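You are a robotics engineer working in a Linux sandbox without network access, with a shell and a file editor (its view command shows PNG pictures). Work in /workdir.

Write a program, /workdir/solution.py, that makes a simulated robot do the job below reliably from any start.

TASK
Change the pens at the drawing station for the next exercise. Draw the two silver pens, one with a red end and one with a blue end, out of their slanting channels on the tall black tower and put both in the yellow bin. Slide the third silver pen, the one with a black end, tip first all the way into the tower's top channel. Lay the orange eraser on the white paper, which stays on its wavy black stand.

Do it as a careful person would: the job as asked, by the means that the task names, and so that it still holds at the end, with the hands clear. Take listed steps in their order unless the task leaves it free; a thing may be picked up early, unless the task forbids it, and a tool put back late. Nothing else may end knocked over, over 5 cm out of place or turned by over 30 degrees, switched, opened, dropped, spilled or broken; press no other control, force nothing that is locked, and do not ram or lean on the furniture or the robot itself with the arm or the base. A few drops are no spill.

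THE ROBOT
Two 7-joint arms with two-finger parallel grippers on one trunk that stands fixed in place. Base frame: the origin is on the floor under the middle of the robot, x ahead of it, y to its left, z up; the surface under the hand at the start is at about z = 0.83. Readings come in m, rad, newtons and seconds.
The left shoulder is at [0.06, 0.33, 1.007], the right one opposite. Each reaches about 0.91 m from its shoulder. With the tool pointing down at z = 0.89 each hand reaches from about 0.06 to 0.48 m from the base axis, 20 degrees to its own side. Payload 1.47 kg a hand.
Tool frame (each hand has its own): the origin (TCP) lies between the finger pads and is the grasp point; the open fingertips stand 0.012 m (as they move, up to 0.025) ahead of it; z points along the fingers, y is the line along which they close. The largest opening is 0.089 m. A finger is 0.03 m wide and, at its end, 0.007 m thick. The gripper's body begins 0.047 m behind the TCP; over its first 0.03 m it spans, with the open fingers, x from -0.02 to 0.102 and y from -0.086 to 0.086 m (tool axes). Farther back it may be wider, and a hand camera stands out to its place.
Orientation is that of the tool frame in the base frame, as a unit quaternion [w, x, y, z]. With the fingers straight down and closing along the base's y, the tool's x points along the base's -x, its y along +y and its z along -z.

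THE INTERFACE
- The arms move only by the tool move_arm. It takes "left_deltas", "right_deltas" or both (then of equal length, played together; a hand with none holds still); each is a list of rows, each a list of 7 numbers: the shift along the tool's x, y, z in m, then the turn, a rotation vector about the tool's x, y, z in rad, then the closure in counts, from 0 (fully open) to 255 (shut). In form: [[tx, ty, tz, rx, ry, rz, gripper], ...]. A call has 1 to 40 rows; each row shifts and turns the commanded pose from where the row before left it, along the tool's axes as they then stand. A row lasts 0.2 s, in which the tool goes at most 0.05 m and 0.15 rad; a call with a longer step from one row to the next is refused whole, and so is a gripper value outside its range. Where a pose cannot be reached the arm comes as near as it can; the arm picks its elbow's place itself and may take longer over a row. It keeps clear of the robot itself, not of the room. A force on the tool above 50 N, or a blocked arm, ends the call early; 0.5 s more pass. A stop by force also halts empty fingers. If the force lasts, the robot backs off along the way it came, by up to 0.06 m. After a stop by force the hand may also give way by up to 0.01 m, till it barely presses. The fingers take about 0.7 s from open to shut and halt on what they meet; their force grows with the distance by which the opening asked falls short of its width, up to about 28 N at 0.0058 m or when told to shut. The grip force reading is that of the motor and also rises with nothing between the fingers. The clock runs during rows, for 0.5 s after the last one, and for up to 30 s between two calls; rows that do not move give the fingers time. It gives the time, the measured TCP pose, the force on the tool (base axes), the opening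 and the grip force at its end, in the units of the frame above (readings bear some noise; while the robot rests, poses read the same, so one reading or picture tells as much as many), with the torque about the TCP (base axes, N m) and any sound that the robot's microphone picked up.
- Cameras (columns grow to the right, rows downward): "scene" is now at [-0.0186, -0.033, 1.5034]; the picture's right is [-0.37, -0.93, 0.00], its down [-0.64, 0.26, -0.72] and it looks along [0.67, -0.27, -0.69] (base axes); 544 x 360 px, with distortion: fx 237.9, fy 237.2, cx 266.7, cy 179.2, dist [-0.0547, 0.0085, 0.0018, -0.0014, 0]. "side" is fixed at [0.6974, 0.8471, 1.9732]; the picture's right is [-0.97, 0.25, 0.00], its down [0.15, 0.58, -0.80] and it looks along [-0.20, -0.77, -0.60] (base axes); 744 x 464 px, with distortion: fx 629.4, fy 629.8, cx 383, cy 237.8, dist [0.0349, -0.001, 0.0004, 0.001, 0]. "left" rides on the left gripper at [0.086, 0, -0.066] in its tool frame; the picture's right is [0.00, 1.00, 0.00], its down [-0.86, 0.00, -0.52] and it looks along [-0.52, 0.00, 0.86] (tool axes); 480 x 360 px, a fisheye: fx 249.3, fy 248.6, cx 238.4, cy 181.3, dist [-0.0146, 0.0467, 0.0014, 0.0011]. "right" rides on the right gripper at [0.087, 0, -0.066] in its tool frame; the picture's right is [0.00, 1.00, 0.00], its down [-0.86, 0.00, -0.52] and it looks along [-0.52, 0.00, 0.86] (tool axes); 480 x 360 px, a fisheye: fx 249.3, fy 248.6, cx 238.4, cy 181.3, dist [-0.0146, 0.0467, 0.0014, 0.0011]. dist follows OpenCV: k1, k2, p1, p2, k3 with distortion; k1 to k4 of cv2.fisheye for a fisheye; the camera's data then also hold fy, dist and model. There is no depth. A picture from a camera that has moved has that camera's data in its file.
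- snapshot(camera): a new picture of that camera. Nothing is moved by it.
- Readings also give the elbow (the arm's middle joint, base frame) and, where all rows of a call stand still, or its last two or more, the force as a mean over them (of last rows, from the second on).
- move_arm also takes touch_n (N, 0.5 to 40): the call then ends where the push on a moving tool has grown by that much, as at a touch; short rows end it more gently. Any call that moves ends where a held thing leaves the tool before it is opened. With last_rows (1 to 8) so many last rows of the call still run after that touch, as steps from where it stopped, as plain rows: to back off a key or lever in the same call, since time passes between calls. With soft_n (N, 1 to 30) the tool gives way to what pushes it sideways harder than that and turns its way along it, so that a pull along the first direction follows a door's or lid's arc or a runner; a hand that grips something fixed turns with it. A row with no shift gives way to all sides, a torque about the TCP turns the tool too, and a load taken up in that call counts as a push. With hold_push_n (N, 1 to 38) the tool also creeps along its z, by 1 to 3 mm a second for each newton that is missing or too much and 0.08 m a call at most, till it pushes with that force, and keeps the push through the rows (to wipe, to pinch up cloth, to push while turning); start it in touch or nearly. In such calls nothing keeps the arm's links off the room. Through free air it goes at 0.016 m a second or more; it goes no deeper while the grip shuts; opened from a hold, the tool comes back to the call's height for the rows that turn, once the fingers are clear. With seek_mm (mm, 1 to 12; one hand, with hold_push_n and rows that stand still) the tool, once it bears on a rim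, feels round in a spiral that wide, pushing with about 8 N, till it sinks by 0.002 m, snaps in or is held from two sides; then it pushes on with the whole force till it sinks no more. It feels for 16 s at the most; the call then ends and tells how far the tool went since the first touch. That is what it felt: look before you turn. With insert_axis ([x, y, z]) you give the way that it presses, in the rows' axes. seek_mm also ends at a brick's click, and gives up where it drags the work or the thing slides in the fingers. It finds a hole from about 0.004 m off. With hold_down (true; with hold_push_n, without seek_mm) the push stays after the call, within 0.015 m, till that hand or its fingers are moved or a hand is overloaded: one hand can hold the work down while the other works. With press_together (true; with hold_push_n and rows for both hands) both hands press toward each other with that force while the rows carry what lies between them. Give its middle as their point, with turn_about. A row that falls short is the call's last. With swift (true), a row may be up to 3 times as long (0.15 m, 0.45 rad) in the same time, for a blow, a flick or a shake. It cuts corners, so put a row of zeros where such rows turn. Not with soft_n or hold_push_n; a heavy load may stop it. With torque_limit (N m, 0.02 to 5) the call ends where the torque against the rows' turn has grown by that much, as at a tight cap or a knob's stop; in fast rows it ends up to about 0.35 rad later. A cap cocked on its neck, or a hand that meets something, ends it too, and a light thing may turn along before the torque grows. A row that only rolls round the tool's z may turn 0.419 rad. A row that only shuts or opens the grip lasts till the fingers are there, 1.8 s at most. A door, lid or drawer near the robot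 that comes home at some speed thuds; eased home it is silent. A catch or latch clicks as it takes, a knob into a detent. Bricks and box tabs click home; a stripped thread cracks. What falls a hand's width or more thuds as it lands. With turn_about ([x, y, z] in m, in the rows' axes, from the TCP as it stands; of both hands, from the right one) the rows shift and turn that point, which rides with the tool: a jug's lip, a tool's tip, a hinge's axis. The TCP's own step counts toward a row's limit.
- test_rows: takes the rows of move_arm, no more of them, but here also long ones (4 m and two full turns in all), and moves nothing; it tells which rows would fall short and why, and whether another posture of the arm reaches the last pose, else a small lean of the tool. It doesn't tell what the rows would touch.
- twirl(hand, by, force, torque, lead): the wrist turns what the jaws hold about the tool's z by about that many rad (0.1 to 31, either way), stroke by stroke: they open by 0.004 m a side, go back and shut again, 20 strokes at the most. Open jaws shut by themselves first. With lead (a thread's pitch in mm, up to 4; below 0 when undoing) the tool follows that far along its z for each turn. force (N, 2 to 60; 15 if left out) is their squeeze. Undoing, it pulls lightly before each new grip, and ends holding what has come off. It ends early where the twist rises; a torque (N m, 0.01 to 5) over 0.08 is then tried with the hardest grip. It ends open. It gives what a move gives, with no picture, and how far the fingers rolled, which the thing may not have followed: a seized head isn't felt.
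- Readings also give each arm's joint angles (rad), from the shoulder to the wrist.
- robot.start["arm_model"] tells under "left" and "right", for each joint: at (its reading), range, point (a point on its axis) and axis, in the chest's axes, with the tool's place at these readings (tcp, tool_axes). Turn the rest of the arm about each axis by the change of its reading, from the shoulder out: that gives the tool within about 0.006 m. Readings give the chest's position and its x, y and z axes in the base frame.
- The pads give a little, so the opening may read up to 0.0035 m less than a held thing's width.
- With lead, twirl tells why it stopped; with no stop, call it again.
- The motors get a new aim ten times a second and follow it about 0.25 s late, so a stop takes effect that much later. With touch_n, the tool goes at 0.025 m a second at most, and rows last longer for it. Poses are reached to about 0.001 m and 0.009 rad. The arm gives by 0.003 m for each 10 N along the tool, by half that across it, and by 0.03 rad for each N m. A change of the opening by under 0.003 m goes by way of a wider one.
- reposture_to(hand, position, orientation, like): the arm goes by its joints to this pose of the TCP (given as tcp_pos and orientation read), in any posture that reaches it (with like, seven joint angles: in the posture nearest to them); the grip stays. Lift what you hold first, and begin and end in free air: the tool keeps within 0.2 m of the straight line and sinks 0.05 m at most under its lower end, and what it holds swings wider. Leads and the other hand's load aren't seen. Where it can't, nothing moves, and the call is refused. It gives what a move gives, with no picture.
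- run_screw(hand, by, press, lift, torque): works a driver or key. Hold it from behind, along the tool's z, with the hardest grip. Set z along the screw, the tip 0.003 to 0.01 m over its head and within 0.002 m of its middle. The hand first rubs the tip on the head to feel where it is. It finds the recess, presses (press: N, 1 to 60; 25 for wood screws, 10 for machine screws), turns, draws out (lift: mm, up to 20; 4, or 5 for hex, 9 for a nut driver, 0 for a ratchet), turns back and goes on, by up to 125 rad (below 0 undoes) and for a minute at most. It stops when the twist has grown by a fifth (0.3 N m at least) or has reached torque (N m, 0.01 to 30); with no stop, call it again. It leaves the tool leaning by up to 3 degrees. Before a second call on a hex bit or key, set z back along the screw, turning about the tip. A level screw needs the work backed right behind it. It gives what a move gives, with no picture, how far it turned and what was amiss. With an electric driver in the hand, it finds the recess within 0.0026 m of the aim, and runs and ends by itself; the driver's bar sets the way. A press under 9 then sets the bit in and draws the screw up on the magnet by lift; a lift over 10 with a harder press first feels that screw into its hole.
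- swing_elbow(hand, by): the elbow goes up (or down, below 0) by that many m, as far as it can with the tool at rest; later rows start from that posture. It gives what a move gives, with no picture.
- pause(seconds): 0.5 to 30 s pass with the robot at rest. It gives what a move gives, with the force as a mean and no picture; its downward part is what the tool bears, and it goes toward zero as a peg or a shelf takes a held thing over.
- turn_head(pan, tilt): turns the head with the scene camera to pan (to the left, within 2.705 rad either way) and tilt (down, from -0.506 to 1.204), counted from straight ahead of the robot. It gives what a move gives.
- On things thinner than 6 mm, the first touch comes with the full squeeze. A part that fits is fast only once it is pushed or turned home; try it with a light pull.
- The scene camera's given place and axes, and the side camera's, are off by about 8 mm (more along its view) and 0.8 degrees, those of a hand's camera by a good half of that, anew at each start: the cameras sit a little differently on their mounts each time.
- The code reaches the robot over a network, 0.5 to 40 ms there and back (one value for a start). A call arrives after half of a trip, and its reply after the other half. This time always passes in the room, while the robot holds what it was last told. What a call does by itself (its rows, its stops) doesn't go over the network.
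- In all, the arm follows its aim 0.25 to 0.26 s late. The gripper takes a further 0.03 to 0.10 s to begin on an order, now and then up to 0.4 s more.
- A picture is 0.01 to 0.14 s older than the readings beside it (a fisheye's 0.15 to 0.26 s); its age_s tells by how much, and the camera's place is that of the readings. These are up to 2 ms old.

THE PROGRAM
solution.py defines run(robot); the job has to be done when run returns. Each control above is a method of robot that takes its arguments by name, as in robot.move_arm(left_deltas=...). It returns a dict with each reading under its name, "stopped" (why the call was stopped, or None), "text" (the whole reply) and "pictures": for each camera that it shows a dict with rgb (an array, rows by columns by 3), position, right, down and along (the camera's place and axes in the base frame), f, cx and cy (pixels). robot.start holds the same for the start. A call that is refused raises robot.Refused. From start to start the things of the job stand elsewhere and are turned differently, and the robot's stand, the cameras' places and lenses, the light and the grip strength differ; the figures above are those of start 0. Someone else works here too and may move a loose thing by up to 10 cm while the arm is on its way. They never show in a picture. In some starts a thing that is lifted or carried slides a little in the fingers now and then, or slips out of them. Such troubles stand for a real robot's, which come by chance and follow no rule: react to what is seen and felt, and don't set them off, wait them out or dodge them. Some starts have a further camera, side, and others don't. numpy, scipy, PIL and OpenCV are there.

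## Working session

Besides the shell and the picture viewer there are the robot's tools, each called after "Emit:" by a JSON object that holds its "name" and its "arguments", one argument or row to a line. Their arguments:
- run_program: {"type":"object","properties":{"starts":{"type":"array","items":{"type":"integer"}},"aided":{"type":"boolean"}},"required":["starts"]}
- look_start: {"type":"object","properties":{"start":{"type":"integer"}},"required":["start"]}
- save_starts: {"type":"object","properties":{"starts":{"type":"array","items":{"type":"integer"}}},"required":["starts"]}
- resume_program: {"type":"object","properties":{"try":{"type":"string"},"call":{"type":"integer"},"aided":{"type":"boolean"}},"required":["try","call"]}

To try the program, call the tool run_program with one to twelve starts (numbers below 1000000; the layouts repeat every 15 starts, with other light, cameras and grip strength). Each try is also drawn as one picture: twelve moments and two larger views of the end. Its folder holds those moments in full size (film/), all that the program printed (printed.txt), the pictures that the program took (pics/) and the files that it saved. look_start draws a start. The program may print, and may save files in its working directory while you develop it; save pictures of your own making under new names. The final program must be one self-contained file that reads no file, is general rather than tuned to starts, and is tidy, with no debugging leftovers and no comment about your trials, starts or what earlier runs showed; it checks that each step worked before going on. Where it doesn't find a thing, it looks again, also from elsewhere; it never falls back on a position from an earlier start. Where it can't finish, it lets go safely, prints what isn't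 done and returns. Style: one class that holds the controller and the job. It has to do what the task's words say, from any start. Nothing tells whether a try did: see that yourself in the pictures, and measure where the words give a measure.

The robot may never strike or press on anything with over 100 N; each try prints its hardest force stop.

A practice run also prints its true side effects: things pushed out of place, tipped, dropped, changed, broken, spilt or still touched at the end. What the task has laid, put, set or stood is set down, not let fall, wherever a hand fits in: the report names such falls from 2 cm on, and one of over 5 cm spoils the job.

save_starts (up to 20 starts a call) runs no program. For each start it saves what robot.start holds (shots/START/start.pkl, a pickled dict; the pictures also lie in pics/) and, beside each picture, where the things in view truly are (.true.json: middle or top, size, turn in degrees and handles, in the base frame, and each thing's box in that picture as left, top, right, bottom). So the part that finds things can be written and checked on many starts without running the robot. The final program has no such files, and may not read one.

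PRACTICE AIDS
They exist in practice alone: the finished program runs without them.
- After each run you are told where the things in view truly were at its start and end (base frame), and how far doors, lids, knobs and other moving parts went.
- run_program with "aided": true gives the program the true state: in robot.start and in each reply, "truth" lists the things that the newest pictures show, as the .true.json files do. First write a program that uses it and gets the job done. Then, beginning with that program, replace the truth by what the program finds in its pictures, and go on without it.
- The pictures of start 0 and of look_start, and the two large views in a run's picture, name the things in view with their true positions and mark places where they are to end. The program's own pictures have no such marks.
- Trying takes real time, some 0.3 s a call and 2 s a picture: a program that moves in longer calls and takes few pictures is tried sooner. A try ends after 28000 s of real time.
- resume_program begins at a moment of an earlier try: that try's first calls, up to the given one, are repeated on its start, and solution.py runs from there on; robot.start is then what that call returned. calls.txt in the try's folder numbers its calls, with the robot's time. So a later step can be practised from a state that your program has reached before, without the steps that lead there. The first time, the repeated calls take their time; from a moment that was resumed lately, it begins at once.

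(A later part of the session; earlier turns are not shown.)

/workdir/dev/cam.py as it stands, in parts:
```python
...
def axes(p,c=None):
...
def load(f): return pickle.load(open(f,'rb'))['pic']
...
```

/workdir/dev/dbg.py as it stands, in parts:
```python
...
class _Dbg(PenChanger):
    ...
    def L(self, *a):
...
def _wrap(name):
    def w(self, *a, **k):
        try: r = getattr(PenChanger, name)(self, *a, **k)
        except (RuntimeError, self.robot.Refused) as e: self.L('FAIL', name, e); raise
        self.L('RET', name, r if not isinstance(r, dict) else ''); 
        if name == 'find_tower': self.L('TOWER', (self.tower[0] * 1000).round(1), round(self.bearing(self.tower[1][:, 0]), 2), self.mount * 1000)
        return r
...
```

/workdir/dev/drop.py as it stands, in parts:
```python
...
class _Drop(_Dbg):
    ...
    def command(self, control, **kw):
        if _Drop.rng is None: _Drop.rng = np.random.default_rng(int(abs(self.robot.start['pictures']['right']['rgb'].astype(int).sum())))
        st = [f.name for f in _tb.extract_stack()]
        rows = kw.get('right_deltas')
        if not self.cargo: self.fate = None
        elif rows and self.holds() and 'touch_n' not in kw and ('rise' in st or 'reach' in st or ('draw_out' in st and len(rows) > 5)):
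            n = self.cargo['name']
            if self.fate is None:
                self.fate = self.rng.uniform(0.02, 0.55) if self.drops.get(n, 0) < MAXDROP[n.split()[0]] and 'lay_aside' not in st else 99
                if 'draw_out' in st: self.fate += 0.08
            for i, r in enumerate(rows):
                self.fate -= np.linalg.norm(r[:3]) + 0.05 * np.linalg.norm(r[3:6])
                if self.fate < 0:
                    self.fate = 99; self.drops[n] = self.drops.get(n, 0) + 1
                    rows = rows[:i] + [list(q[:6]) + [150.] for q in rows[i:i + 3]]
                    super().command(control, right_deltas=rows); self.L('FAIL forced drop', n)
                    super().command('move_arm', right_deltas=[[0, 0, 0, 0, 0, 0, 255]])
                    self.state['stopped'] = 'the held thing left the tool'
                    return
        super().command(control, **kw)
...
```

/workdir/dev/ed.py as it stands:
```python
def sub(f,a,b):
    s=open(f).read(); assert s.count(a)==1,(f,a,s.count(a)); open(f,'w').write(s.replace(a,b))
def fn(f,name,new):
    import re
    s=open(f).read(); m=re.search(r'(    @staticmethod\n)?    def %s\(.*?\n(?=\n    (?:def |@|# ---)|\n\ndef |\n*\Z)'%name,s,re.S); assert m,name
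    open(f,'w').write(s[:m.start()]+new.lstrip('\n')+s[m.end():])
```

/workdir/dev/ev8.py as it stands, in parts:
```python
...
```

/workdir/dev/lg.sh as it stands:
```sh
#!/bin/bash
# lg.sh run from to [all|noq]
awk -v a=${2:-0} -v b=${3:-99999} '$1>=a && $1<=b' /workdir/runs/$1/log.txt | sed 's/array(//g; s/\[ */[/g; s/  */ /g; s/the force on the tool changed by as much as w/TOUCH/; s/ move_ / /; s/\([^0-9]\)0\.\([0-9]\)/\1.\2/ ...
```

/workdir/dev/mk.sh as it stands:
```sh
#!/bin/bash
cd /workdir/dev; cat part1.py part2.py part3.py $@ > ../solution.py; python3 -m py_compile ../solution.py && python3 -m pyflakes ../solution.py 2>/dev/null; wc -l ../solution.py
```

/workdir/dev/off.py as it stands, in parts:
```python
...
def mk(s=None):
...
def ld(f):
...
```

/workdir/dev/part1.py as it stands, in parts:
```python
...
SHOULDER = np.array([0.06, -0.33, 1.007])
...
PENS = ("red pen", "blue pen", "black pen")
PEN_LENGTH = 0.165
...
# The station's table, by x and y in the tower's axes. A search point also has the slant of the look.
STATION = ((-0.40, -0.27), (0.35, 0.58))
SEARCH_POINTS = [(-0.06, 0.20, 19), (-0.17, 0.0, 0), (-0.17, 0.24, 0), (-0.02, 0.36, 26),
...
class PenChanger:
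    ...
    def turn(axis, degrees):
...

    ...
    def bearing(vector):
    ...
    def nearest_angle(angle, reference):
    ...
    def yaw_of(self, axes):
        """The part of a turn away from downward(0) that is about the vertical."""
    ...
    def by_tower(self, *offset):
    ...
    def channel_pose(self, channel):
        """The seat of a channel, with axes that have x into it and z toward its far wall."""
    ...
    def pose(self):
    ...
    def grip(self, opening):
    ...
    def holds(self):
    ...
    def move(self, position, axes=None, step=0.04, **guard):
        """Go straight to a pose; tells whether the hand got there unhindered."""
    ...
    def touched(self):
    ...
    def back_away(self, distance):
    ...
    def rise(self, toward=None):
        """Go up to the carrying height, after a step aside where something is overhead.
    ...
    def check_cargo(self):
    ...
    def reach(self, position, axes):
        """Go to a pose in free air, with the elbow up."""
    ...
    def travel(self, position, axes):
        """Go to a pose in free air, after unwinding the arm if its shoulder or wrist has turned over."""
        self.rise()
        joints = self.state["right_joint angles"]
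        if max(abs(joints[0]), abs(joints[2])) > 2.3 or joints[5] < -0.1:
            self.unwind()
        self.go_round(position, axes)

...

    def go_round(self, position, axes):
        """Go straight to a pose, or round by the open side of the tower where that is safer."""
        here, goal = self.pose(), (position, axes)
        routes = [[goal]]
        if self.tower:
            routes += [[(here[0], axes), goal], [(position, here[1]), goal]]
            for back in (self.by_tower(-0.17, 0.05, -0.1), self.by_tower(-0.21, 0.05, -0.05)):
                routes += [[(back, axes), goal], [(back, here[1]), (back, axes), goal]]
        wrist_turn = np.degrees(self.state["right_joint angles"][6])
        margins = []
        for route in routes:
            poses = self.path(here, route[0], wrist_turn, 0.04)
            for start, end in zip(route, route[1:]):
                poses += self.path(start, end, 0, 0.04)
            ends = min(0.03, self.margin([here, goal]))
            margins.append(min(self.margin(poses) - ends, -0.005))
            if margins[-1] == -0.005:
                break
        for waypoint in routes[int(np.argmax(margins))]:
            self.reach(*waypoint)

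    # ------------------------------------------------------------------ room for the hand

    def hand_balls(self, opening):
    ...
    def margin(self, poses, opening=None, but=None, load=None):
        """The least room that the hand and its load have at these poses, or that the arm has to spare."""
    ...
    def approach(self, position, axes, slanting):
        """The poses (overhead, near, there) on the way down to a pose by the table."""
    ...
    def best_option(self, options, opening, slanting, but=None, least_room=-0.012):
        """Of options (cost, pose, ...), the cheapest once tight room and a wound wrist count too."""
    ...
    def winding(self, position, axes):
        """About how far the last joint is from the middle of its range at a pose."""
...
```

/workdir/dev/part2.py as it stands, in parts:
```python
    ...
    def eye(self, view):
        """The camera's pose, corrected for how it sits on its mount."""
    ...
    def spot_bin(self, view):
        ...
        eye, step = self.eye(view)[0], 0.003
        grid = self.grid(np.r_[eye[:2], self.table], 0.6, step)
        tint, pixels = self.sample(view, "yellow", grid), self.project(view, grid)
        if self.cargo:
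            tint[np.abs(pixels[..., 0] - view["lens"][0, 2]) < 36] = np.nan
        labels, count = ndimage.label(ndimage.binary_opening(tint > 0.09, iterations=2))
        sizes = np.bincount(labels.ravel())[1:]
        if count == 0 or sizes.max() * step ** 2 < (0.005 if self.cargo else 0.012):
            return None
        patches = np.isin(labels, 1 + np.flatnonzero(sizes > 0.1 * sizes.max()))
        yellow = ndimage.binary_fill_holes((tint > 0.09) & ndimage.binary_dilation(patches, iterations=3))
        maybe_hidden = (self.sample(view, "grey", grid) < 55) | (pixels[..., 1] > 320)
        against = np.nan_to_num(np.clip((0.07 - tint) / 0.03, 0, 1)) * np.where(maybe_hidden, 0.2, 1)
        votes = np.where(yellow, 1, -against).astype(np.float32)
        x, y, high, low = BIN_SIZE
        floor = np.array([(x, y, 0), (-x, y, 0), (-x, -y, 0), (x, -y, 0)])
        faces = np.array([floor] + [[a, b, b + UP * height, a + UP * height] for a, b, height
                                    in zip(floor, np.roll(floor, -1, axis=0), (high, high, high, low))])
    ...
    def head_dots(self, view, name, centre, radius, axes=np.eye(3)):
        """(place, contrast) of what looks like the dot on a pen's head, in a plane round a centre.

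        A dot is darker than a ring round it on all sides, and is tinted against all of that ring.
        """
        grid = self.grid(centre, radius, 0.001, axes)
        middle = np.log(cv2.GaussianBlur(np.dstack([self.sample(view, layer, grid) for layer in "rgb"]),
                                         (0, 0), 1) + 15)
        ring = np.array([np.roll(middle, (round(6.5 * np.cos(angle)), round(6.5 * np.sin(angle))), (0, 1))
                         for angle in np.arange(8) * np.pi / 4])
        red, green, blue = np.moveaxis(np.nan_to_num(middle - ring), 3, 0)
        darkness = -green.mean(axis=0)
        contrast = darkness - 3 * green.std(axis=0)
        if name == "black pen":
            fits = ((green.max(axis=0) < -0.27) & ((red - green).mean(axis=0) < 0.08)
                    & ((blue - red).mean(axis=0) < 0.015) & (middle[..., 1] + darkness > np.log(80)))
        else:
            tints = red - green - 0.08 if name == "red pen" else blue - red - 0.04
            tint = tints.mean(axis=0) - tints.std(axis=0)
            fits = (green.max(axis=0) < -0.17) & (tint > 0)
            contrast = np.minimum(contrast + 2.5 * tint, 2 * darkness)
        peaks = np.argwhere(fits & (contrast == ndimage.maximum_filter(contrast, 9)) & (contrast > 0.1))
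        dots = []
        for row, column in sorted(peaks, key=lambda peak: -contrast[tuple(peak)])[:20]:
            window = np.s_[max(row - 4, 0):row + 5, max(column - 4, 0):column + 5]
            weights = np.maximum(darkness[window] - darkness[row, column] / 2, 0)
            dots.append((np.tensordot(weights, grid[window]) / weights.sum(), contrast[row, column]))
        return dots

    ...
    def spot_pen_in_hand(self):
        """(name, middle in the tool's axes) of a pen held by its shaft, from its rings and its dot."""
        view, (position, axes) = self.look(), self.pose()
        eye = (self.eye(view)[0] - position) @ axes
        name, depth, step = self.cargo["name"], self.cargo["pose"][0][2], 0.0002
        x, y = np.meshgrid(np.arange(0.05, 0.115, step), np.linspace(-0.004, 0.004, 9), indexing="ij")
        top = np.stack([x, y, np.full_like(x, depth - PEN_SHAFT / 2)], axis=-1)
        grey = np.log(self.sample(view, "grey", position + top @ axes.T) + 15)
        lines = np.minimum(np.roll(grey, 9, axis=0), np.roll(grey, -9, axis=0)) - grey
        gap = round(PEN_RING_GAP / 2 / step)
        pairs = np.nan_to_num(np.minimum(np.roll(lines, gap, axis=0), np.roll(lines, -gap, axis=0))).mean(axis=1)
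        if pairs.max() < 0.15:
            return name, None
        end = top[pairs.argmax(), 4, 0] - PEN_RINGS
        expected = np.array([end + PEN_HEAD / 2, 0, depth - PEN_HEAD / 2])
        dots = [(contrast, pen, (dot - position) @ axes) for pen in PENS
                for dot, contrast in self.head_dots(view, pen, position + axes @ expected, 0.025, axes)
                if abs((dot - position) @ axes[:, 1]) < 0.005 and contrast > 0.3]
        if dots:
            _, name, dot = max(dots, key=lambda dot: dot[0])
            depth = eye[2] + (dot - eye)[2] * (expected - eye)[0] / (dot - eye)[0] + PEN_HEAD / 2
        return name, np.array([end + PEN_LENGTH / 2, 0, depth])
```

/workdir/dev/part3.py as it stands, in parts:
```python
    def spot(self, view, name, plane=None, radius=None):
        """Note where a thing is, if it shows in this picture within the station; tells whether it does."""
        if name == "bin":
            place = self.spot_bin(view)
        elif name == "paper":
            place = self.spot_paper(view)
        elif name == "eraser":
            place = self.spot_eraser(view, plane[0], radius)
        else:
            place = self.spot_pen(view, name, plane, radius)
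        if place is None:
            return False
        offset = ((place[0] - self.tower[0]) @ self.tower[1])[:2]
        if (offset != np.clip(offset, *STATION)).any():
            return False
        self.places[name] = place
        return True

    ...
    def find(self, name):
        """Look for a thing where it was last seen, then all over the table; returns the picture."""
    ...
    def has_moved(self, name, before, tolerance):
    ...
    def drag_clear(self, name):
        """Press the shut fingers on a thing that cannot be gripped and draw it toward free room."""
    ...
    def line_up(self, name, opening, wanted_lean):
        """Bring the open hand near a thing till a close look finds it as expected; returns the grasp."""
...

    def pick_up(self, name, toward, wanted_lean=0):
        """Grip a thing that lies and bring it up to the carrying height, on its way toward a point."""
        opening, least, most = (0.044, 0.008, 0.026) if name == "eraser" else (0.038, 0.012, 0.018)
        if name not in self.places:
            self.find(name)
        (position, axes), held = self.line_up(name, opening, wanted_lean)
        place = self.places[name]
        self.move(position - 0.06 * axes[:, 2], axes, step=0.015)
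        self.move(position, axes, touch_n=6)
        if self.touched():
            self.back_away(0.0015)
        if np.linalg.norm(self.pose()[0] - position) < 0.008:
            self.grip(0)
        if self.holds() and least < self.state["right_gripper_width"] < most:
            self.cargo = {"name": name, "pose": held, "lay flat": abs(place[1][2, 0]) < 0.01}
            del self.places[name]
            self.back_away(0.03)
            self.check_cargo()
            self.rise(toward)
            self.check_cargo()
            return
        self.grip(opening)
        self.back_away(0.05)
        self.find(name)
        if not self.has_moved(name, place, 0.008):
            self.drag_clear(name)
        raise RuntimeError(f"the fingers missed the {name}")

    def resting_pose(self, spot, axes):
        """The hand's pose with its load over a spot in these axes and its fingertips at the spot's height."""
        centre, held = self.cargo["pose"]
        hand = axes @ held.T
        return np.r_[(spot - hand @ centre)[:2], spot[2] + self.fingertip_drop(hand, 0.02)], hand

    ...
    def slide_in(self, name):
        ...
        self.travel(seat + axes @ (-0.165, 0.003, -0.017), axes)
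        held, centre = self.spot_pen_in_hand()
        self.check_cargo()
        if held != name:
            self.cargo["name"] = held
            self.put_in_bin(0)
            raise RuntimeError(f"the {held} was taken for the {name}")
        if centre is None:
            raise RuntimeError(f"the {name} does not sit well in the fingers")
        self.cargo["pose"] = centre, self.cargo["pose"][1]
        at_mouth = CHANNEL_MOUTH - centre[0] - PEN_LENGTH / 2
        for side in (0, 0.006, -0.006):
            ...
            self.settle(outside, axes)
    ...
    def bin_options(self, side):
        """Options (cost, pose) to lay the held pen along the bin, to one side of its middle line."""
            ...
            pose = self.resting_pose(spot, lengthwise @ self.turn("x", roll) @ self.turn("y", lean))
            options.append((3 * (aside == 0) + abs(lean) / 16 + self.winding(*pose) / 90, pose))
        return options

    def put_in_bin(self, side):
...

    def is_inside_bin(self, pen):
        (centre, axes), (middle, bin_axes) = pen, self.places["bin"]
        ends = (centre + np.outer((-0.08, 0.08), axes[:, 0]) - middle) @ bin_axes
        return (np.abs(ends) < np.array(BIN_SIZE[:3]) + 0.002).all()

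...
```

```bash
cd /workdir/dev; python3 - <<'E'
from ed import *
f='part2.py'
sub(f,'''        if name == "black pen":
            fits = ((green.max(axis=0) < -0.27) & ((red - green).mean(axis=0) < 0.08)
                    & ((blue - red).mean(axis=0) < 0.015) & (middle[..., 1] + darkness > np.log(80)))
        else:
            tints = red - green - 0.08 if name == "red pen" else blue - red - 0.04
            tint = tints.mean(axis=0) - tints.std(axis=0)
            fits = (green.max(axis=0) < -0.17) & (tint > 0)
            contrast = np.minimum(contrast + 2.5 * tint, 2 * darkness)
''','''        tints = {"red pen": red - green - 0.055 - 0.06 * darkness, "blue pen": blue - red - 0.025 - 0.04 * darkness}
        if name in tints:
            tint = tints[name].mean(axis=0) - tints[name].std(axis=0)
            fits = (green.max(axis=0) < -0.17) & (tint > 0)
            contrast = np.minimum(contrast + 2.5 * tint, 2 * darkness)
        else:
            untinted = np.maximum(*(tint.mean(axis=0) for tint in tints.values())) < 0
            fits = (green.max(axis=0) < -0.22) & untinted & (middle[..., 1] + darkness > np.log(80))
''')
sub('part1.py','STATION = ((-0.40, -0.27), (0.35, 0.58))','STATION = ((-0.38, -0.235), (0.35, 0.55))')
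f='part3.py'
sub(f,'''        if (offset != np.clip(offset, *STATION)).any():
            return False
''','''        # Glare can make the pens in the bin seem black, so the rest of the table is searched first.
        doubtful = name == "black pen" and not self.vain_searches and self.is_inside_bin(place)
        if doubtful or (offset != np.clip(offset, *STATION)).any():
            return False
''')
sub(f,'''    def is_inside_bin(self, pen):
''','''    def is_inside_bin(self, pen):
        if "bin" not in self.places:
            return False
''')
fn(f,'pick_up','''
    def pick_up(self, name, toward, wanted_lean=0):
        """Grip a thing that lies and bring it up to the carrying height, on its way toward a point."""
        opening, least, most = (0.044, 0.008, 0.026) if name == "eraser" else (0.038, 0.012, 0.018)
        if name not in self.places:
            self.find(name)
        (position, axes), held = self.line_up(name, opening, wanted_lean)
        place = self.places[name]
        self.move(position - 0.06 * axes[:, 2], axes, step=0.015)
        self.move(position, axes, touch_n=6)
        if self.touched():
            self.back_away(0.0015)
        if np.linalg.norm(self.pose()[0] - position) < 0.008:
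            self.grip(0)
        if self.holds() and least < self.state["right_gripper_width"] < most:
            square = name in PENS and abs(place[1][2, 0]) < 0.01 and held[1][0, 0] > 0.999 and held[0][0] > 0.03
            self.cargo = {"name": name, "pose": held, "fit for the channel": square}
            if not square or self.spot_pen_in_hand():
                del self.places[name]
                self.back_away(0.03)
                self.check_cargo()
                self.rise(toward)
                self.check_cargo()
                return
            self.cargo = None
        self.grip(opening)
        self.back_away(0.05)
        self.find(name)
        if not self.has_moved(name, place, 0.008):
            self.drag_clear(name)
        raise RuntimeError(f"the fingers did not get the {name} as planned")
''')
sub(f,'''                centre, held = self.cargo["pose"]
                if self.cargo["lay flat"] and held[0, 0] > 0.999 and centre[0] > 0.03:
''','''                if self.cargo["fit for the channel"]:
''')
sub(f,'''        held, centre = self.spot_pen_in_hand()
        self.check_cargo()
        if held != name:
            self.cargo["name"] = held
            self.put_in_bin(0)
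            raise RuntimeError(f"the {held} was taken for the {name}")
        if centre is None:
            raise RuntimeError(f"the {name} does not sit well in the fingers")
        self.cargo["pose"] = centre, self.cargo["pose"][1]
''','''        held = self.spot_pen_in_hand()
        self.check_cargo()
        if held is None:
            raise RuntimeError(f"the {name} does not sit well in the fingers")
        if held != name:
            self.cargo["name"] = held
            self.put_in_bin(0)
            raise RuntimeError(f"the {held} was taken for the {name}")
        centre = self.cargo["pose"][0]
''')
f='part2.py'
sub(f,'''        """(name, middle in the tool's axes) of a pen held by its shaft, from its rings and its dot."""''','''        """Measure a pen held by its shaft, from its rings and its dot; tells which pen it is, if it sits well."""''')
sub(f,'''            return name, None
''','''            return None
''')
sub(f,'''        return name, np.array([end + PEN_LENGTH / 2, 0, depth])''','''        self.cargo["pose"] = np.array([end + PEN_LENGTH / 2, 0, depth]), self.cargo["pose"][1]
        return name''')
sub('dbg.py','''        self.L('RET', name, r if not isinstance(r, dict) else ''); ''','''        self.L('RET', name, r if not isinstance(r, dict) else '', self.cargo['pose'][0] if name == 'spot_pen_in_hand' else '')''')
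E
./mk.sh dbg.py; python3 ev8.py | grep -c black;  OMP_NUM_THREADS=1 OPENBLAS_NUM_THREADS=1 python3 ev7.py | tail -1; ./lg.sh 018_start17 0 400 | grep -B6 -A6 -E 'missed' | cut -c1-150; for s in 15 18 19 21; do ./lg.sh 018_start$s 40 110 all | grep -A6 -E 'PLAN None' | grep -E 'reach|PLAN' | sed 's/ q .*//' | head -6; done
```

```text
1330 ../solution.py
14
71 0.7830092118730808
135.7 SPOT black pen ([.487, -.173, .839]), 90) ([.487, -.173, .839], 90.0, 89)
139.7 LOOK v015 confirm 
139.7 SPOT black pen ([.489, -.173, .839]), 90) ([.487, -.173, .839], 90.0, 89)
143.9 LOOK v016 confirm 
143.9 SPOT black pen ([.487, -.173, .839]), 90) ([.487, -.173, .839], 90.0, 89)
143.9 SPOT3 black pen ([.488, -.173, .839]), 90, 0) ([.487, -.173, .839], 90.0, 89)
143.9 FAIL load_pen the fingers missed the black pen
143.9 PLAN black pen .42 [.488 -.214 .856] z [0. 0. -1.] yaw 90 room .0105
151.0 LOOK v017 line_up 
151.0 SPOT red pen False ([.491, -.46, .843], -59.0, 89)
151.0 SPOT blue pen False ([.516, -.494, .843], -56.0, 89)
151.0 SPOT eraser ([.564, -.147, .836]), 45) ([.558, -.156, .836], -134.0, 0)
151.0 SPOT black pen ([.488, -.173, .839]), 90) ([.487, -.173, .839], 90.0, 89)
58.0 PLAN None .95 [.225 -.494 .863] z [-.152 -.197 -.969] yaw -4 room .0045
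61.8 unwind>go_round>reach [.289 -.281 1.17 ]
63.1 go_round>reach>raise_elbow swing [.289 -.281 1.169]
64.9 travel>go_round>reach [.229 -.494 1.08 ]
66.1 go_round>reach>raise_elbow swing [.23 -.494 1.08 ]
99.8 PLAN None 1.1 [.496 -.527 .861] z [-.2 .056 -.978] yaw 74 room .0089
104.4 travel>go_round>reach [.496 -.525 1.081]
62.4 PLAN None 1.61 [.488 -.498 .862] z [.05 -.202 -.978] yaw -166 room .0089
63.9 travel>go_round>reach [.39 -.413 1.167]
71.6 travel>go_round>reach [.39 -.414 1.167]
73.0 travel>go_round>reach [.487 -.497 1.08 ]
53.6 PLAN None 1.65 [.518 -.52 .861] z [.032 -.205 -.978] yaw -171 room .0089
55.0 travel>go_round>reach [.436 -.415 1.168]
63.0 travel>go_round>reach [.442 -.415 1.166]
65.0 travel>go_round>reach [.519 -.52 1.081]
106.1 PLAN None .93 [.378 -.512 .863] z [-.166 .185 -.969] yaw 9 room .0039
109.4 travel>go_round>reach [.379 -.512 1.08 ]
```

```bash
cd /workdir/dev; python3 - <<'E'
from ed import *
f='part1.py'
fn(f,'path','''
    def pivot(self):
        """The point in the tool's axes about which the hand turns: the middle of its load."""
        return self.cargo["pose"][0] if self.cargo else np.zeros(3)

    def path(self, start, goal, wrist_turn, step):
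        """Poses that take the pivot along a straight line and keep the last joint from winding past its end."""
        first = self.nearest_angle(self.yaw_of(start[1]), self.bearing(start[0] - SHOULDER) - wrist_turn)
        last = self.nearest_angle(self.yaw_of(goal[1]), self.bearing(goal[0] - SHOULDER))
        if abs(self.nearest_angle(last - first, 0)) < 17:
            last = self.nearest_angle(last, first)
        upright = self.turn("z", -first) @ start[1]
        swing = Rotation.from_matrix(upright.T @ self.turn("z", -last) @ goal[1]).as_rotvec()
        angle = np.linalg.norm(swing) + np.radians(abs(last - first))
        pivot = self.pivot()
        origin, end = start[0] + start[1] @ pivot, goal[0] + goal[1] @ pivot
        length = np.linalg.norm(end - origin) + angle * np.linalg.norm(pivot)
        poses = []
        for share in np.linspace(0, 1, int(np.ceil(max(1, length / step, angle / 0.14))) + 1):
            axes = (self.turn("z", first + share * (last - first)) @ upright
                    @ Rotation.from_rotvec(share * swing).as_matrix())
            poses.append((origin + share * (end - origin) - axes @ pivot, axes))
        return poses
''')
fn(f,'go_round','''
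    def go_round(self, position, axes):
        """Go straight to a pose, or round by the open side of the tower where that is safer."""
        here, goal, pivot = self.pose(), (position, axes), self.pivot()
        detours = [[]]
        if self.tower:
            detours += [[(position + axes @ pivot, here[1])], [(here[0] + here[1] @ pivot, axes)]]
            for back in (self.by_tower(-0.16, 0.05, -0.1), self.by_tower(-0.21, 0.05, -0.05)):
                detours += [[(back, axes)], [(back, here[1]), (back, axes)]]
        routes = [[(point - hand @ pivot, hand) for point, hand in detour] + [goal] for detour in detours]
        wrist_turn = np.degrees(self.state["right_joint angles"][6])
        ends = min(0.03, self.margin([here, goal]))
        margins = []
        for route in routes:
            poses = self.path(here, route[0], wrist_turn, 0.04)
            for start, end in zip(route, route[1:]):
                poses += self.path(start, end, 0, 0.04)
            margins.append(min(self.margin(poses) - ends, -0.005))
            if margins[-1] == -0.005:
                break
        for waypoint in routes[int(np.argmax(margins))]:
            self.reach(*waypoint)
''')
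sub(f,'''        if max(abs(joints[0]), abs(joints[2])) > 2.3 or joints[5] < -0.1:''','''        if joints[5] < -0.1 or (max(abs(joints[0]), abs(joints[2])) > 2.3 and not self.cargo):''')
E
./lg.sh 018_start15 30 70 all | sed 's/ F .*//' | cut -c1-120 | head -22; cat > ot13.py <<'E'
from off import *
import glob,re
from scipy.spatial.transform import Rotation as Rot
for run in sorted(glob.glob('/workdir/runs/018_*')+glob.glob('/workdir/runs/011_*')+glob.glob('/workdir/runs/016_*')):
    n=re.findall(r'LOOK v(\d+) put_in_bin',open(run+'/log.txt').read())
    if not n: continue
    v,T,d=ld(f'{run}/v{n[0]}.pkl');P=mk();P.mount=d['mount'];P.table=d['table'];P.tower=d['tower'];P.state=dict(d['read']);P.cargo=d['cargo'];P.places=d['places']
    P.cargo['pose']=(np.array([0.001 + PEN_LENGTH / 2, 0, 0.007]), np.eye(3))
    seat,axes=P.channel_pose('top');x,y,z,w=Rot.from_matrix(axes).as_quat()
    P.state.update({'right_tcp_pos':seat+axes@(-0.186,0,-0.007),'right_orientation':[w,x,y,z],'right_joint angles':[.2,-.1,.1,1.9,-1.5,1.9,-.1]})
    b=P.places['bin'];print(run[-8:],'bin',(b[0]-P.tower[0])[:2],round(P.bearing(b[1][:,0])),end=' ')
    for side in (1,-1):
        O=P.bin_options(side);o=P.best_option(O,0.03,False)
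        rooms=[max(P.margin([q[1]],0.03) for q in O[k:k+4]) for k in (0,4)]
        W=[];P.reach=lambda p,a:W.append(((p+a@P.pivot()-P.tower[0]).round(2).tolist(),round(P.yaw_of(a))))
        P.go_round(*P.approach(*o[1],False)[0]);print('|',round(o[0],1),np.round(rooms,3),W,end=' ')
    print()
E
python3 ot13.py
```

```text
31.5 travel>go_round>reach [.307 -.385 1.137] q [.1 -1. -.2 2.4 -.2 1.4 .1]
32.5 go_round>reach>raise_elbow swing [.308 -.384 1.137] q [-.1 -1. -.1 2.4 -.1 1.4 -0. ]
33.5 LOOK v006 find 
33.5 SPOT bin ([.296, -.486, .83 ]), -4) ([.296, -.487, .892], 87.0, 0)
33.5 RET survey None
36.3 travel>go_round>reach [.237 -.471 1.14 ] q [-.2 -1.1 -.2 2.4 -.2 1.5 -.1]
37.5 go_round>reach>raise_elbow swing [.237 -.47 1.14 ] q [-.6 -1.1 -.1 2.4 0. 1.5 -.3]
38.5 LOOK v007 find 
38.5 SPOT bin ([.294, -.486, .83 ]), -4) ([.296, -.487, .892], 87.0, 0)
41.2 clear_pen>draw_out>grip [.237 -.471 1.14 ] q [-.6 -1.1 -.1 2.4 0. 1.5 -.3]
45.2 travel>go_round>reach [.376 -.31 1.117] q [-.9 -.8 1.4 2.3 -.7 1.6 -0. ]
46.6 go_round>reach>raise_elbow swing [.376 -.311 1.117] q [-.7 -.2 1.4 2.2 -1. 2. .3]
48.1 travel>go_round>reach [.545 -.298 1.22 ] q [-1.7 -.6 1.9 1.5 -.9 1.7 -.2]
49.4 go_round>reach>raise_elbow swing [.545 -.297 1.22 ] q [-2.1 -.4 2.5 1.5 -1.2 2. -.1]
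52.3 clear_pen>draw_out [.542 -.354 1.218] q [-2.1 -.3 2.4 1.7 -1.3 1.9 -0. ]
53.0 clear_pen>draw_out [.547 -.355 1.216] q [-2.1 -.3 2.4 1.7 -1.3 1.9 -0. ]
53.9 clear_pen>draw_out>grip [.546 -.355 1.218] q [-2.1 -.3 2.4 1.7 -1.3 1.9 -0. ]
55.1 clear_pen>draw_out [.533 -.356 1.223] q [-2. -.2 2.4 1.7 -1.3 1.9 -0. ]
58.0 clear_pen>draw_out [.373 -.355 1.285] q [-1.8 .3 2.7 2. -1.5 2.4 -.1]
58.0 PLAN None .95 [.225 -.494 .863] z [-.152 -.197 -.969] yaw -4 room .0045
61.8 unwind>go_round>reach [.289 -.281 1.17 ] q [-1.8 1.2 2.9 2.3 -.6 1.8 1. ]
63.1 go_round>reach>raise_elbow swing [.289 -.281 1.169] q [-2.4 1.1 3. 2.3 -.4 1.6 .6]
1_start0 bin [-0.253 -0.123] -4 | 0.9 [0.005 0.01 ] [([-0.24, -0.14, -0.15], -4)] | 0.9 [0.005 0.01 ] [([-0.24, -0.11, -0.15], -3)] 
_start11 bin [-0.268 -0.021] -84 | 1.5 [0.005 0.01 ] [([-0.29, -0.01, -0.14], 96)] | 1.4 [0.005 0.01 ] [([-0.25, -0.01, -0.14], 96)] 
1_start2 bin [-0.154  0.028] -148 | 0.7 [0.005 0.01 ] [([-0.15, 0.05, -0.14], 32)] | 0.7 [0.005 0.01 ] [([-0.13, 0.02, -0.14], 32)] 
1_start3 bin [-0.119 -0.   ] -106 | 1.1 [0.005 0.01 ] [([-0.13, 0.02, -0.14], 74)] | 1.1 [0.005 0.01 ] [([-0.1, 0.01, -0.14], 74)] 
1_start5 bin [-0.109 -0.101] -2 | 0.9 [0.005 0.005] [([-0.1, -0.12, -0.15], -3)] | 0.9 [0.005 0.009] [([-0.1, -0.08, -0.15], -2)] 
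1_start9 bin [-0.146  0.002] 108 | 0.9 [0.005 0.01 ] [([-0.13, -0.0, -0.14], -72)] | 0.8 [0.005 0.01 ] [([-0.16, -0.02, -0.14], -72)] 
6_start1 bin [-0.227 -0.065] 42 | 1.8 [-0.005 -0.003] [([-0.22, -0.09, -0.15], 21), ([-0.22, -0.09, -0.15], -137)] | 1.4 [-0.005 -0.003] [([-0.25, -0.06, -0.14], 21), ([-0.25, -0.06, -0.14], -138)] 
_start12 bin [-0.133  0.005] 90 | 0.9 [0.005 0.01 ] [([-0.12, -0.01, -0.14], 21), ([-0.12, -0.01, -0.14], -90)] | 0.8 [0.005 0.01 ] [([-0.15, -0.01, -0.14], -90)] 
6_start7 bin [-0.227 -0.101] 10 | 1.6 [0.005 0.01 ] [([-0.24, -0.12, -0.14], 21), ([-0.24, -0.12, -0.14], -170)] | 1.6 [0.005 0.01 ] [([-0.21, 0.05, -0.05], 21), ([-0.21, 0.05, -0.05], -170), ([-0.24, -0.09, -0.14], -170)] 
6_start8 bin [-0.166  0.001] -19 | 0.6 [0.005 0.01 ] [([-0.16, -0.02, -0.15], -20)] | 0.6 [0.005 0.01 ] [([-0.15, 0.01, -0.15], -18)] 
_start15 bin [-0.253 -0.123] -4 | 0.9 [0.005 0.01 ] [([-0.24, -0.14, -0.15], -4)] | 0.9 [0.005 0.01 ] [([-0.24, -0.11, -0.15], -3)] 
_start16 bin [-0.22  -0.066] 44 | 1.3 [0.005 0.01 ] [([-0.22, -0.09, -0.14], 21), ([-0.22, -0.09, -0.14], -136)] | 1.4 [0.005 0.01 ] [([-0.24, -0.06, -0.14], 21), ([-0.24, -0.06, -0.14], -136)] 
_start17 bin [-0.154  0.027] -147 | 0.7 [0.005 0.01 ] [([-0.15, 0.05, -0.14], 33)] | 0.7 [0.005 0.01 ] [([-0.13, 0.02, -0.14], 33)] 
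_start18 bin [-0.118  0.001] -106 | 1.1 [0.005 0.01 ] [([-0.13, 0.02, -0.14], 74)] | 1.1 [0.005 0.01 ] [([-0.1, 0.01, -0.14], 74)] 
_start19 bin [-0.183 -0.036] 14 | 1.6 [0.005 0.01 ] [([-0.16, 0.05, -0.1], 21), ([-0.16, 0.05, -0.1], -166), ([-0.19, -0.06, -0.14], -166)] | 1.6 [0.005 0.01 ] [([-0.21, 0.05, -0.05], 21), ([-0.21, 0.05, -0.05], -166), ([-0.2, -0.02, -0.14], -166)] 
_start20 bin [-0.109 -0.102] -2 | 0.9 [0.005 0.005] [([-0.1, -0.12, -0.15], -3)] | 0.9 [0.005 0.009] [([-0.1, -0.09, -0.15], -2)] 
_start21 bin [-0.202 -0.051] 9 | 1.7 [0.005 0.01 ] [([-0.21, 0.05, -0.05], 21), ([-0.21, 0.05, -0.05], -171), ([-0.21, -0.07, -0.14], -171)] | 0.9 [0.005 0.01 ] [([-0.19, -0.03, -0.15], 10)] 
_start22 bin [-0.226 -0.101] 10 | 1.6 [0.005 0.01 ] [([-0.24, -0.12, -0.14], 21), ([-0.24, -0.12, -0.14], -170)] | 1.6 [0.005 0.01 ] [([-0.21, 0.05, -0.05], 21), ([-0.21, 0.05, -0.05], -170), ([-0.24, -0.09, -0.14], -170)] 
```

```bash
cd /workdir/dev; python3 - <<'E'
from ed import *
sub('part3.py','abs(lean) / 16 + self.winding(*pose) / 90, pose))','abs(lean) / 16 + self.winding(*pose) / 45, pose))')
E
python3 ot13.py | cut -c1-150 | grep -E 'start(16|19|21|22|11)'; sed -i "s/'rise' in st or 'reach' in st/'rise' in st or 'reach' in st or ('back_away' in st and 'pick_up' in st)/" drop.py; ./mk.sh dbg.py drop.py
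```

```text
_start11 bin [-0.268 -0.021] -84 | 2.0 [0.005 0.01 ] [([-0.28, -0.04, -0.15], -84)] | 2.0 [0.005 0.01 ] [([-0.25, -0.03, -0.15], -83)] 
_start16 bin [-0.22  -0.066] 44 | 2.7 [0.005 0.01 ] [([-0.22, -0.09, -0.14], 21), ([-0.22, -0.09, -0.14], -136)] | 2.7 [0.005 0.01 ] [([-0.24, -0.06, 
_start19 bin [-0.183 -0.036] 14 | 1.6 [0.005 0.01 ] [([-0.17, -0.05, -0.15], 13)] | 1.5 [0.005 0.01 ] [([-0.17, -0.02, -0.15], 15)] 
_start21 bin [-0.202 -0.051] 9 | 1.4 [0.005 0.01 ] [([-0.19, -0.07, -0.15], 8)] | 1.4 [0.005 0.01 ] [([-0.19, -0.03, -0.15], 10)] 
_start22 bin [-0.226 -0.101] 10 | 1.6 [0.005 0.01 ] [([-0.21, -0.12, -0.15], 9)] | 1.6 [0.005 0.01 ] [([-0.22, -0.08, -0.15], 11)] 
1365 ../solution.py
```

Emit:
{"name": "run_program", "arguments": {
  "starts": [23,24,25,26,27,28],
  "aided": true
}}

```text
start 23: the program ran to its end; ended at 1046 s after 804 calls; force stops 10, the hardest at 50 N; side effects: pen was dropped, not set down; pen was dropped, not set down; pen was dropped, not set down; picture: runs/019_start23/film.png
truly, at the start (base frame, m): red plotting pen middle [0.675, -0.415, 1.187], turned -29.0 degrees; parts bin middle [0.432, -0.412, 0.892], turned 72.0 degrees; blue plotting pen middle [0.677, -0.412, 1.129], turned 35.0 degrees; black plotting pen middle [0.4, -0.162, 0.839], turned 90.0 degrees; top pen channel top [0.741, -0.413, 1.162], turned 0.0 degrees; eraser middle [0.482, -0.009, 0.836], turned -54.0 degrees; white paper middle [0.663, -0.06, 0.969]; aluminium cube middle [0.439, 0.339, 0.85], turned 89.0 degrees; aluminium cube middle [0.439, 0.297, 0.85], turned 91.0 degrees; aluminium cube middle [0.439, 0.255, 0.85], turned 90.0 degrees; aluminium cube middle [0.481, 0.339, 0.85], turned 89.0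 degrees; aluminium cube middle [0.481, 0.297, 0.85], turned 91.0 degrees; aluminium cube middle [0.481, 0.255, 0.85], turned 89.0 degrees; silver cube tray middle [0.481, 0.297, 0.835], turned 90.0 degrees; aluminium cube middle [0.523, 0.339, 0.85], turned 91.0 degrees; aluminium cube middle [0.523, 0.297, 0.85], turned 90.0 degrees
truly, at the end (base frame, m): red plotting pen middle [0.444, -0.38, 0.843], turned 159.0 degrees; parts bin middle [0.454, -0.416, 0.892], turned 67.0 degrees; blue plotting pen middle [0.457, -0.415, 0.843], turned -105.0 degrees; black plotting pen middle [0.443, -0.444, 0.843], turned -97.0 degrees; top pen channel top [0.741, -0.413, 1.162], turned 0.0 degrees; eraser middle [0.645, -0.069, 0.969], turned 23.0 degrees; white paper middle [0.662, -0.054, 0.968]; reference pin middle [0.714, -0.215, 1.459], slid to 0.0 (shut 0.0, open 0.035); aluminium cube middle [0.439, 0.339, 0.85], turned 89.0 degrees; aluminium cube middle [0.439, 0.297, 0.85], turned 91.0 degrees; aluminium cube middle [0.439, 0.255, 0.85], turned 90.0 degrees; aluminium cube middle [0.481, 0.339, 0.85], turned 89.0 degrees; aluminium cube middle [0.481, 0.297, 0.85], turned 91.0 degrees; aluminium cube middle [0.481, 0.255, 0.85], turned 89.0 degrees; silver cube tray middle [0.481, 0.297, 0.835], turned 90.0 degrees; aluminium cube middle [0.523, 0.339, 0.85], turned 91.0 degrees
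truly, parts that move: reference pin slides from 0 (shut) to 35 (open) mm: 0 at the start, 0 to 0 on the way, 0 at the end
Setback: the red pen slipped out of the fingers
Setback: the blue pen slipped out of the fingers
Setback: the fingers did not get the black pen as planned
Setback: the black pen slipped out of the fingers
Setback: the black pen slipped out of the fingers
Setback: the black pen was not found
Setback: the hand cannot be lined up with the black pen
Setback: the hand met something on its way
Setback: the hand met something on its way
Setback: the hand met something on its way
Setback: the hand cannot be lined up with the black pen
Setback: the eraser slipped out of the fingers
Setback: the eraser slipped out of the fingers
Not done: the black pen is not all the way in the top channel

start 24: the program ran to its end; ended at 769 s after 482 calls; force stops 0; side effects: pen was dropped, not set down; eraser was dropped, not set down; pen was dropped, not set down; eraser was let fall 11 cm into its place; picture: runs/019_start24/film.png
truly, at the start (base frame, m): red plotting pen middle [0.725, -0.365, 1.187], turned -29.0 degrees; parts bin middle [0.502, -0.361, 0.892], turned -161.0 degrees; blue plotting pen middle [0.727, -0.362, 1.129], turned 35.0 degrees; black plotting pen middle [0.45, -0.112, 0.839], turned 90.0 degrees; top pen channel top [0.791, -0.363, 1.162], turned 0.0 degrees; eraser middle [0.374, -0.001, 0.836], turned -50.0 degrees; white paper middle [0.713, -0.01, 0.969]; aluminium cube middle [0.489, 0.347, 0.85], turned 91.0 degrees; aluminium cube middle [0.489, 0.305, 0.85], turned 90.0 degrees; aluminium cube middle [0.489, 0.389, 0.85], turned 89.0 degrees; aluminium cube middle [0.531, 0.347, 0.85],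 turned 91.0 degrees; aluminium cube middle [0.531, 0.305, 0.85], turned 89.0 degrees; aluminium cube middle [0.531, 0.389, 0.85], turned 89.0 degrees; silver cube tray middle [0.531, 0.347, 0.835], turned 90.0 degrees
truly, at the end (base frame, m): red plotting pen middle [0.487, -0.396, 0.843], turned 132.0 degrees; parts bin middle [0.488, -0.363, 0.892], turned -157.0 degrees; blue plotting pen middle [0.494, -0.372, 0.843], turned -139.0 degrees; black plotting pen middle [0.728, -0.363, 1.186], turned -93.0 degrees; top pen channel top [0.791, -0.363, 1.162], turned 0.0 degrees; eraser middle [0.681, -0.008, 0.968], turned -28.0 degrees; white paper middle [0.712, -0.01, 0.969]; reference pin middle [0.764, -0.165, 1.459], slid to 0.0 (shut 0.0, open 0.035); aluminium cube middle [0.489, 0.347, 0.85], turned 91.0 degrees; aluminium cube middle [0.489, 0.305, 0.85], turned 90.0 degrees; aluminium cube middle [0.489, 0.389, 0.85], turned 89.0 degrees; aluminium cube middle [0.531, 0.347, 0.85], turned 91.0 degrees; aluminium cube middle [0.531, 0.305, 0.85], turned 89.0 degrees; aluminium cube middle [0.531, 0.389, 0.85], turned 89.0 degrees; silver cube tray middle [0.531, 0.347, 0.835], turned 90.0 degrees
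truly, parts that move: reference pin slides from 0 (shut) to 35 (open) mm: 0 at the start, 0 to 0 on the way, 0 at the end
Setback: the red pen slipped out of the fingers
Setback: the black pen slipped out of the fingers
Setback: the hand cannot be lined up with the black pen
Setback: the hand cannot be lined up with the black pen
Setback: the black pen slipped out of the fingers
Setback: the eraser slipped out of the fingers
Setback: the eraser slipped out of the fingers
The job is done.

start 25: the program ran to its end; ended at 470 s after 341 calls; force stops 0; side effects: pen was dropped, not set down; pen was dropped, not set down; pen was dropped, not set down; eraser was dropped, not set down; picture: runs/019_start25/film.png
truly, at the start (base frame, m): red plotting pen middle [0.675, -0.415, 1.187], turned -29.0 degrees; parts bin middle [0.48, -0.477, 0.892], turned -1.0 degrees; blue plotting pen middle [0.677, -0.412, 1.129], turned 35.0 degrees; black plotting pen middle [0.4, -0.162, 0.839], turned 90.0 degrees; top pen channel top [0.741, -0.413, 1.162], turned 0.0 degrees; eraser middle [0.354, -0.301, 0.836], turned -159.0 degrees; white paper middle [0.663, -0.06, 0.969]; aluminium cube middle [0.439, 0.339, 0.85], turned 89.0 degrees; aluminium cube middle [0.439, 0.297, 0.85], turned 91.0 degrees; aluminium cube middle [0.481, 0.339, 0.85], turned 89.0 degrees; aluminium cube middle [0.481, 0.297, 0.85], turned 91.0 degrees; aluminium cube middle [0.439, 0.255, 0.85], turned 90.0 degrees; aluminium cube middle [0.481, 0.255, 0.85], turned 89.0 degrees; aluminium cube middle [0.523, 0.339, 0.85], turned 91.0 degrees; aluminium cube middle [0.523, 0.297, 0.85], turned 90.0 degrees; aluminium cube middle [0.523, 0.255, 0.85], turned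 89.0 degrees
truly, at the end (base frame, m): red plotting pen middle [0.462, -0.452, 0.843], turned -93.0 degrees; parts bin middle [0.482, -0.477, 0.892], turned -1.0 degrees; blue plotting pen middle [0.472, -0.437, 0.857], turned -48.0 degrees; black plotting pen middle [0.678, -0.412, 1.186], turned 78.0 degrees; top pen channel top [0.741, -0.413, 1.162], turned 0.0 degrees; eraser middle [0.641, -0.086, 0.973], turned -97.0 degrees; white paper middle [0.663, -0.059, 0.969]; reference pin middle [0.714, -0.215, 1.459], slid to 0.0 (shut 0.0, open 0.035); aluminium cube middle [0.439, 0.339, 0.85], turned 89.0 degrees; aluminium cube middle [0.439, 0.297, 0.85], turned 91.0 degrees; aluminium cube middle [0.481, 0.339, 0.85], turned 89.0 degrees; aluminium cube middle [0.481, 0.297, 0.85], turned 91.0 degrees; aluminium cube middle [0.439, 0.255, 0.85], turned 90.0 degrees; aluminium cube middle [0.481, 0.255, 0.85], turned 89.0 degrees; aluminium cube middle [0.523, 0.339, 0.85], turned 91.0 degrees; aluminium cube middle [0.523, 0.297, 0.85], turned 90.0 degrees
truly, parts that move: reference pin slides from 0 (shut) to 35 (open) mm: 0 at the start, 0 to 0 on the way, 0 at the end
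Setback: the red pen slipped out of the fingers
Setback: the blue pen slipped out of the fingers
Setback: the black pen slipped out of the fingers
Setback: the black pen slipped out of the fingers
Setback: the eraser slipped out of the fingers
Setback: the eraser slipped out of the fingers
The job is done.

start 26: the program ran to its end; ended at 425 s after 286 calls; force stops 0; side effects: pen was dropped, not set down; picture: runs/019_start26/film.png
truly, at the start (base frame, m): red plotting pen middle [0.725, -0.465, 1.187], turned -29.0 degrees; parts bin middle [0.38, -0.484, 0.892], turned 6.0 degrees; blue plotting pen middle [0.727, -0.462, 1.129], turned 35.0 degrees; black plotting pen middle [0.45, -0.212, 0.839], turned 90.0 degrees; top pen channel top [0.791, -0.463, 1.162], turned 0.0 degrees; eraser middle [0.353, -0.269, 0.836], turned -47.0 degrees; white paper middle [0.713, -0.11, 0.969]; aluminium cube middle [0.489, 0.289, 0.85], turned 89.0 degrees; aluminium cube middle [0.489, 0.247, 0.85], turned 91.0 degrees; aluminium cube middle [0.489, 0.205, 0.85], turned 90.0 degrees; aluminium cube middle [0.531, 0.289, 0.85], turned 89.0 degrees; aluminium cube middle [0.531, 0.247, 0.85], turned 91.0 degrees; aluminium cube middle [0.531, 0.205, 0.85], turned 89.0 degrees
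truly, at the end (base frame, m): red plotting pen middle [0.363, -0.5, 0.843], turned -175.0 degrees; parts bin middle [0.381, -0.484, 0.892], turned 6.0 degrees; blue plotting pen middle [0.4, -0.47, 0.843], turned 7.0 degrees; black plotting pen middle [0.727, -0.462, 1.187], turned 36.0 degrees; top pen channel top [0.791, -0.463, 1.162], turned 0.0 degrees; eraser middle [0.693, -0.115, 0.969], turned 48.0 degrees; white paper middle [0.711, -0.109, 0.969]; reference pin middle [0.764, -0.265, 1.459], slid to 0.0 (shut 0.0, open 0.035); aluminium cube middle [0.489, 0.289, 0.85], turned 89.0 degrees; aluminium cube middle [0.489, 0.247, 0.85], turned 91.0 degrees; aluminium cube middle [0.489, 0.205, 0.85], turned 90.0 degrees; aluminium cube middle [0.531, 0.289, 0.85], turned 89.0 degrees; aluminium cube middle [0.531, 0.247, 0.85], turned 91.0 degrees; aluminium cube middle [0.531, 0.205, 0.85], turned 89.0 degrees
truly, parts that move: reference pin slides from 0 (shut) to 35 (open) mm: 0 at the start, 0 to 0 on the way, 0 at the end
Setback: the black pen slipped out of the fingers
Setback: the black pen slipped out of the fingers
Setback: the fingers did not get the black pen as planned
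Setback: the eraser slipped out of the fingers
Setback: the eraser slipped out of the fingers
The job is done.

start 27: the program ran to its end; ended at 946 s after 719 calls; force stops 0; side effects: pen was dropped, not set down; pen was dropped, not set down; eraser was dropped, not set down; picture: runs/019_start27/film.png
truly, at the start (base frame, m): red plotting pen middle [0.725, -0.515, 1.187], turned -29.0 degrees; parts bin middle [0.516, -0.507, 0.892], turned 179.0 degrees; blue plotting pen middle [0.727, -0.512, 1.129], turned 35.0 degrees; black plotting pen middle [0.45, -0.262, 0.839], turned 90.0 degrees; top pen channel top [0.791, -0.513, 1.162], turned 0.0 degrees; eraser middle [0.354, -0.25, 0.836], turned 111.0 degrees; white paper middle [0.713, -0.16, 0.969]; aluminium cube middle [0.489, 0.239, 0.85], turned 89.0 degrees; aluminium cube middle [0.489, 0.197, 0.85], turned 91.0 degrees; aluminium cube middle [0.531, 0.239, 0.85], turned 89.0 degrees; aluminium cube middle [0.489, 0.155, 0.85], turned 90.0 degrees
truly, at the end (base frame, m): red plotting pen middle [0.502, -0.481, 0.843], turned -32.0 degrees; parts bin middle [0.502, -0.492, 0.892], turned 177.0 degrees; blue plotting pen middle [0.461, -0.49, 0.843], turned 164.0 degrees; black plotting pen middle [0.695, -0.206, 0.839], turned 1.0 degrees; top pen channel top [0.791, -0.513, 1.162], turned 0.0 degrees; eraser middle [0.699, -0.171, 0.969], turned 14.0 degrees; white paper middle [0.71, -0.158, 0.968]; reference pin middle [0.764, -0.315, 1.459], slid to 0.0 (shut 0.0, open 0.035); aluminium cube middle [0.489, 0.239, 0.85], turned 89.0 degrees; aluminium cube middle [0.489, 0.197, 0.85], turned 91.0 degrees; aluminium cube middle [0.531, 0.239, 0.85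], turned 89.0 degrees; aluminium cube middle [0.489, 0.155, 0.85], turned 90.0 degrees
truly, parts that move: reference pin slides from 0 (shut) to 35 (open) mm: 0 at the start, 0 to 0 on the way, 0 at the end
Setback: the red pen did not come out with the fingers
Setback: the black pen slipped out of the fingers
Setback: the black pen was not found
Setback: the black pen was not found
Setback: the black pen was not found
Setback: the black pen was not found
Setback: the eraser slipped out of the fingers
Setback: the eraser slipped out of the fingers
Not done: the black pen is not all the way in the top channel

start 28: the program ran to its end; ended at 473 s after 325 calls; force stops 0; side effects: pen was dropped, not set down; picture: runs/019_start28/film.png
truly, at the start (base frame, m): red plotting pen middle [0.725, -0.465, 1.187], turned -29.0 degrees; parts bin middle [0.466, -0.46, 0.892], turned -60.0 degrees; blue plotting pen middle [0.727, -0.462, 1.129], turned 35.0 degrees; black plotting pen middle [0.45, -0.212, 0.839], turned 90.0 degrees; top pen channel top [0.791, -0.463, 1.162], turned 0.0 degrees; eraser middle [0.359, -0.175, 0.836], turned 14.0 degrees; white paper middle [0.713, -0.11, 0.969]; aluminium cube middle [0.489, 0.289, 0.85], turned 89.0 degrees; aluminium cube middle [0.489, 0.247, 0.85], turned 91.0 degrees; aluminium cube middle [0.489, 0.205, 0.85], turned 90.0 degrees; aluminium cube middle [0.531, 0.289, 0.85], turned 89.0 degrees; aluminium cube middle [0.531, 0.247, 0.85], turned 91.0 degrees; aluminium cube middle [0.531, 0.205, 0.85], turned 89.0 degrees
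truly, at the end (base frame, m): red plotting pen middle [0.509, -0.437, 0.843], turned 160.0 degrees; parts bin middle [0.468, -0.462, 0.892], turned -60.0 degrees; blue plotting pen middle [0.491, -0.476, 0.853], turned -60.0 degrees; black plotting pen middle [0.726, -0.461, 1.187], turned -177.0 degrees; top pen channel top [0.791, -0.463, 1.162], turned 0.0 degrees; eraser middle [0.697, -0.121, 0.975], turned 18.0 degrees; white paper middle [0.713, -0.111, 0.969]; reference pin middle [0.764, -0.265, 1.459], slid to 0.0 (shut 0.0, open 0.035); aluminium cube middle [0.489, 0.289, 0.85], turned 89.0 degrees; aluminium cube middle [0.489, 0.247, 0.85], turned 91.0 degrees; aluminium cube middle [0.489, 0.205, 0.85], turned 90.0 degrees; aluminium cube middle [0.531, 0.289, 0.85], turned 89.0 degrees; aluminium cube middle [0.531, 0.247, 0.85], turned 91.0 degrees; aluminium cube middle [0.531, 0.205, 0.85], turned 89.0 degrees
truly, parts that move: reference pin slides from 0 (shut) to 35 (open) mm: 0 at the start, 0 to 0 on the way, 0 at the end
Setback: the red pen slipped out of the fingers
Setback: the fingers did not get the red pen as planned
Setback: the black pen slipped out of the fingers
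Setback: the black pen slipped out of the fingers
Setback: the eraser slipped out of the fingers
Setback: the eraser slipped out of the fingers
The job is done.
```

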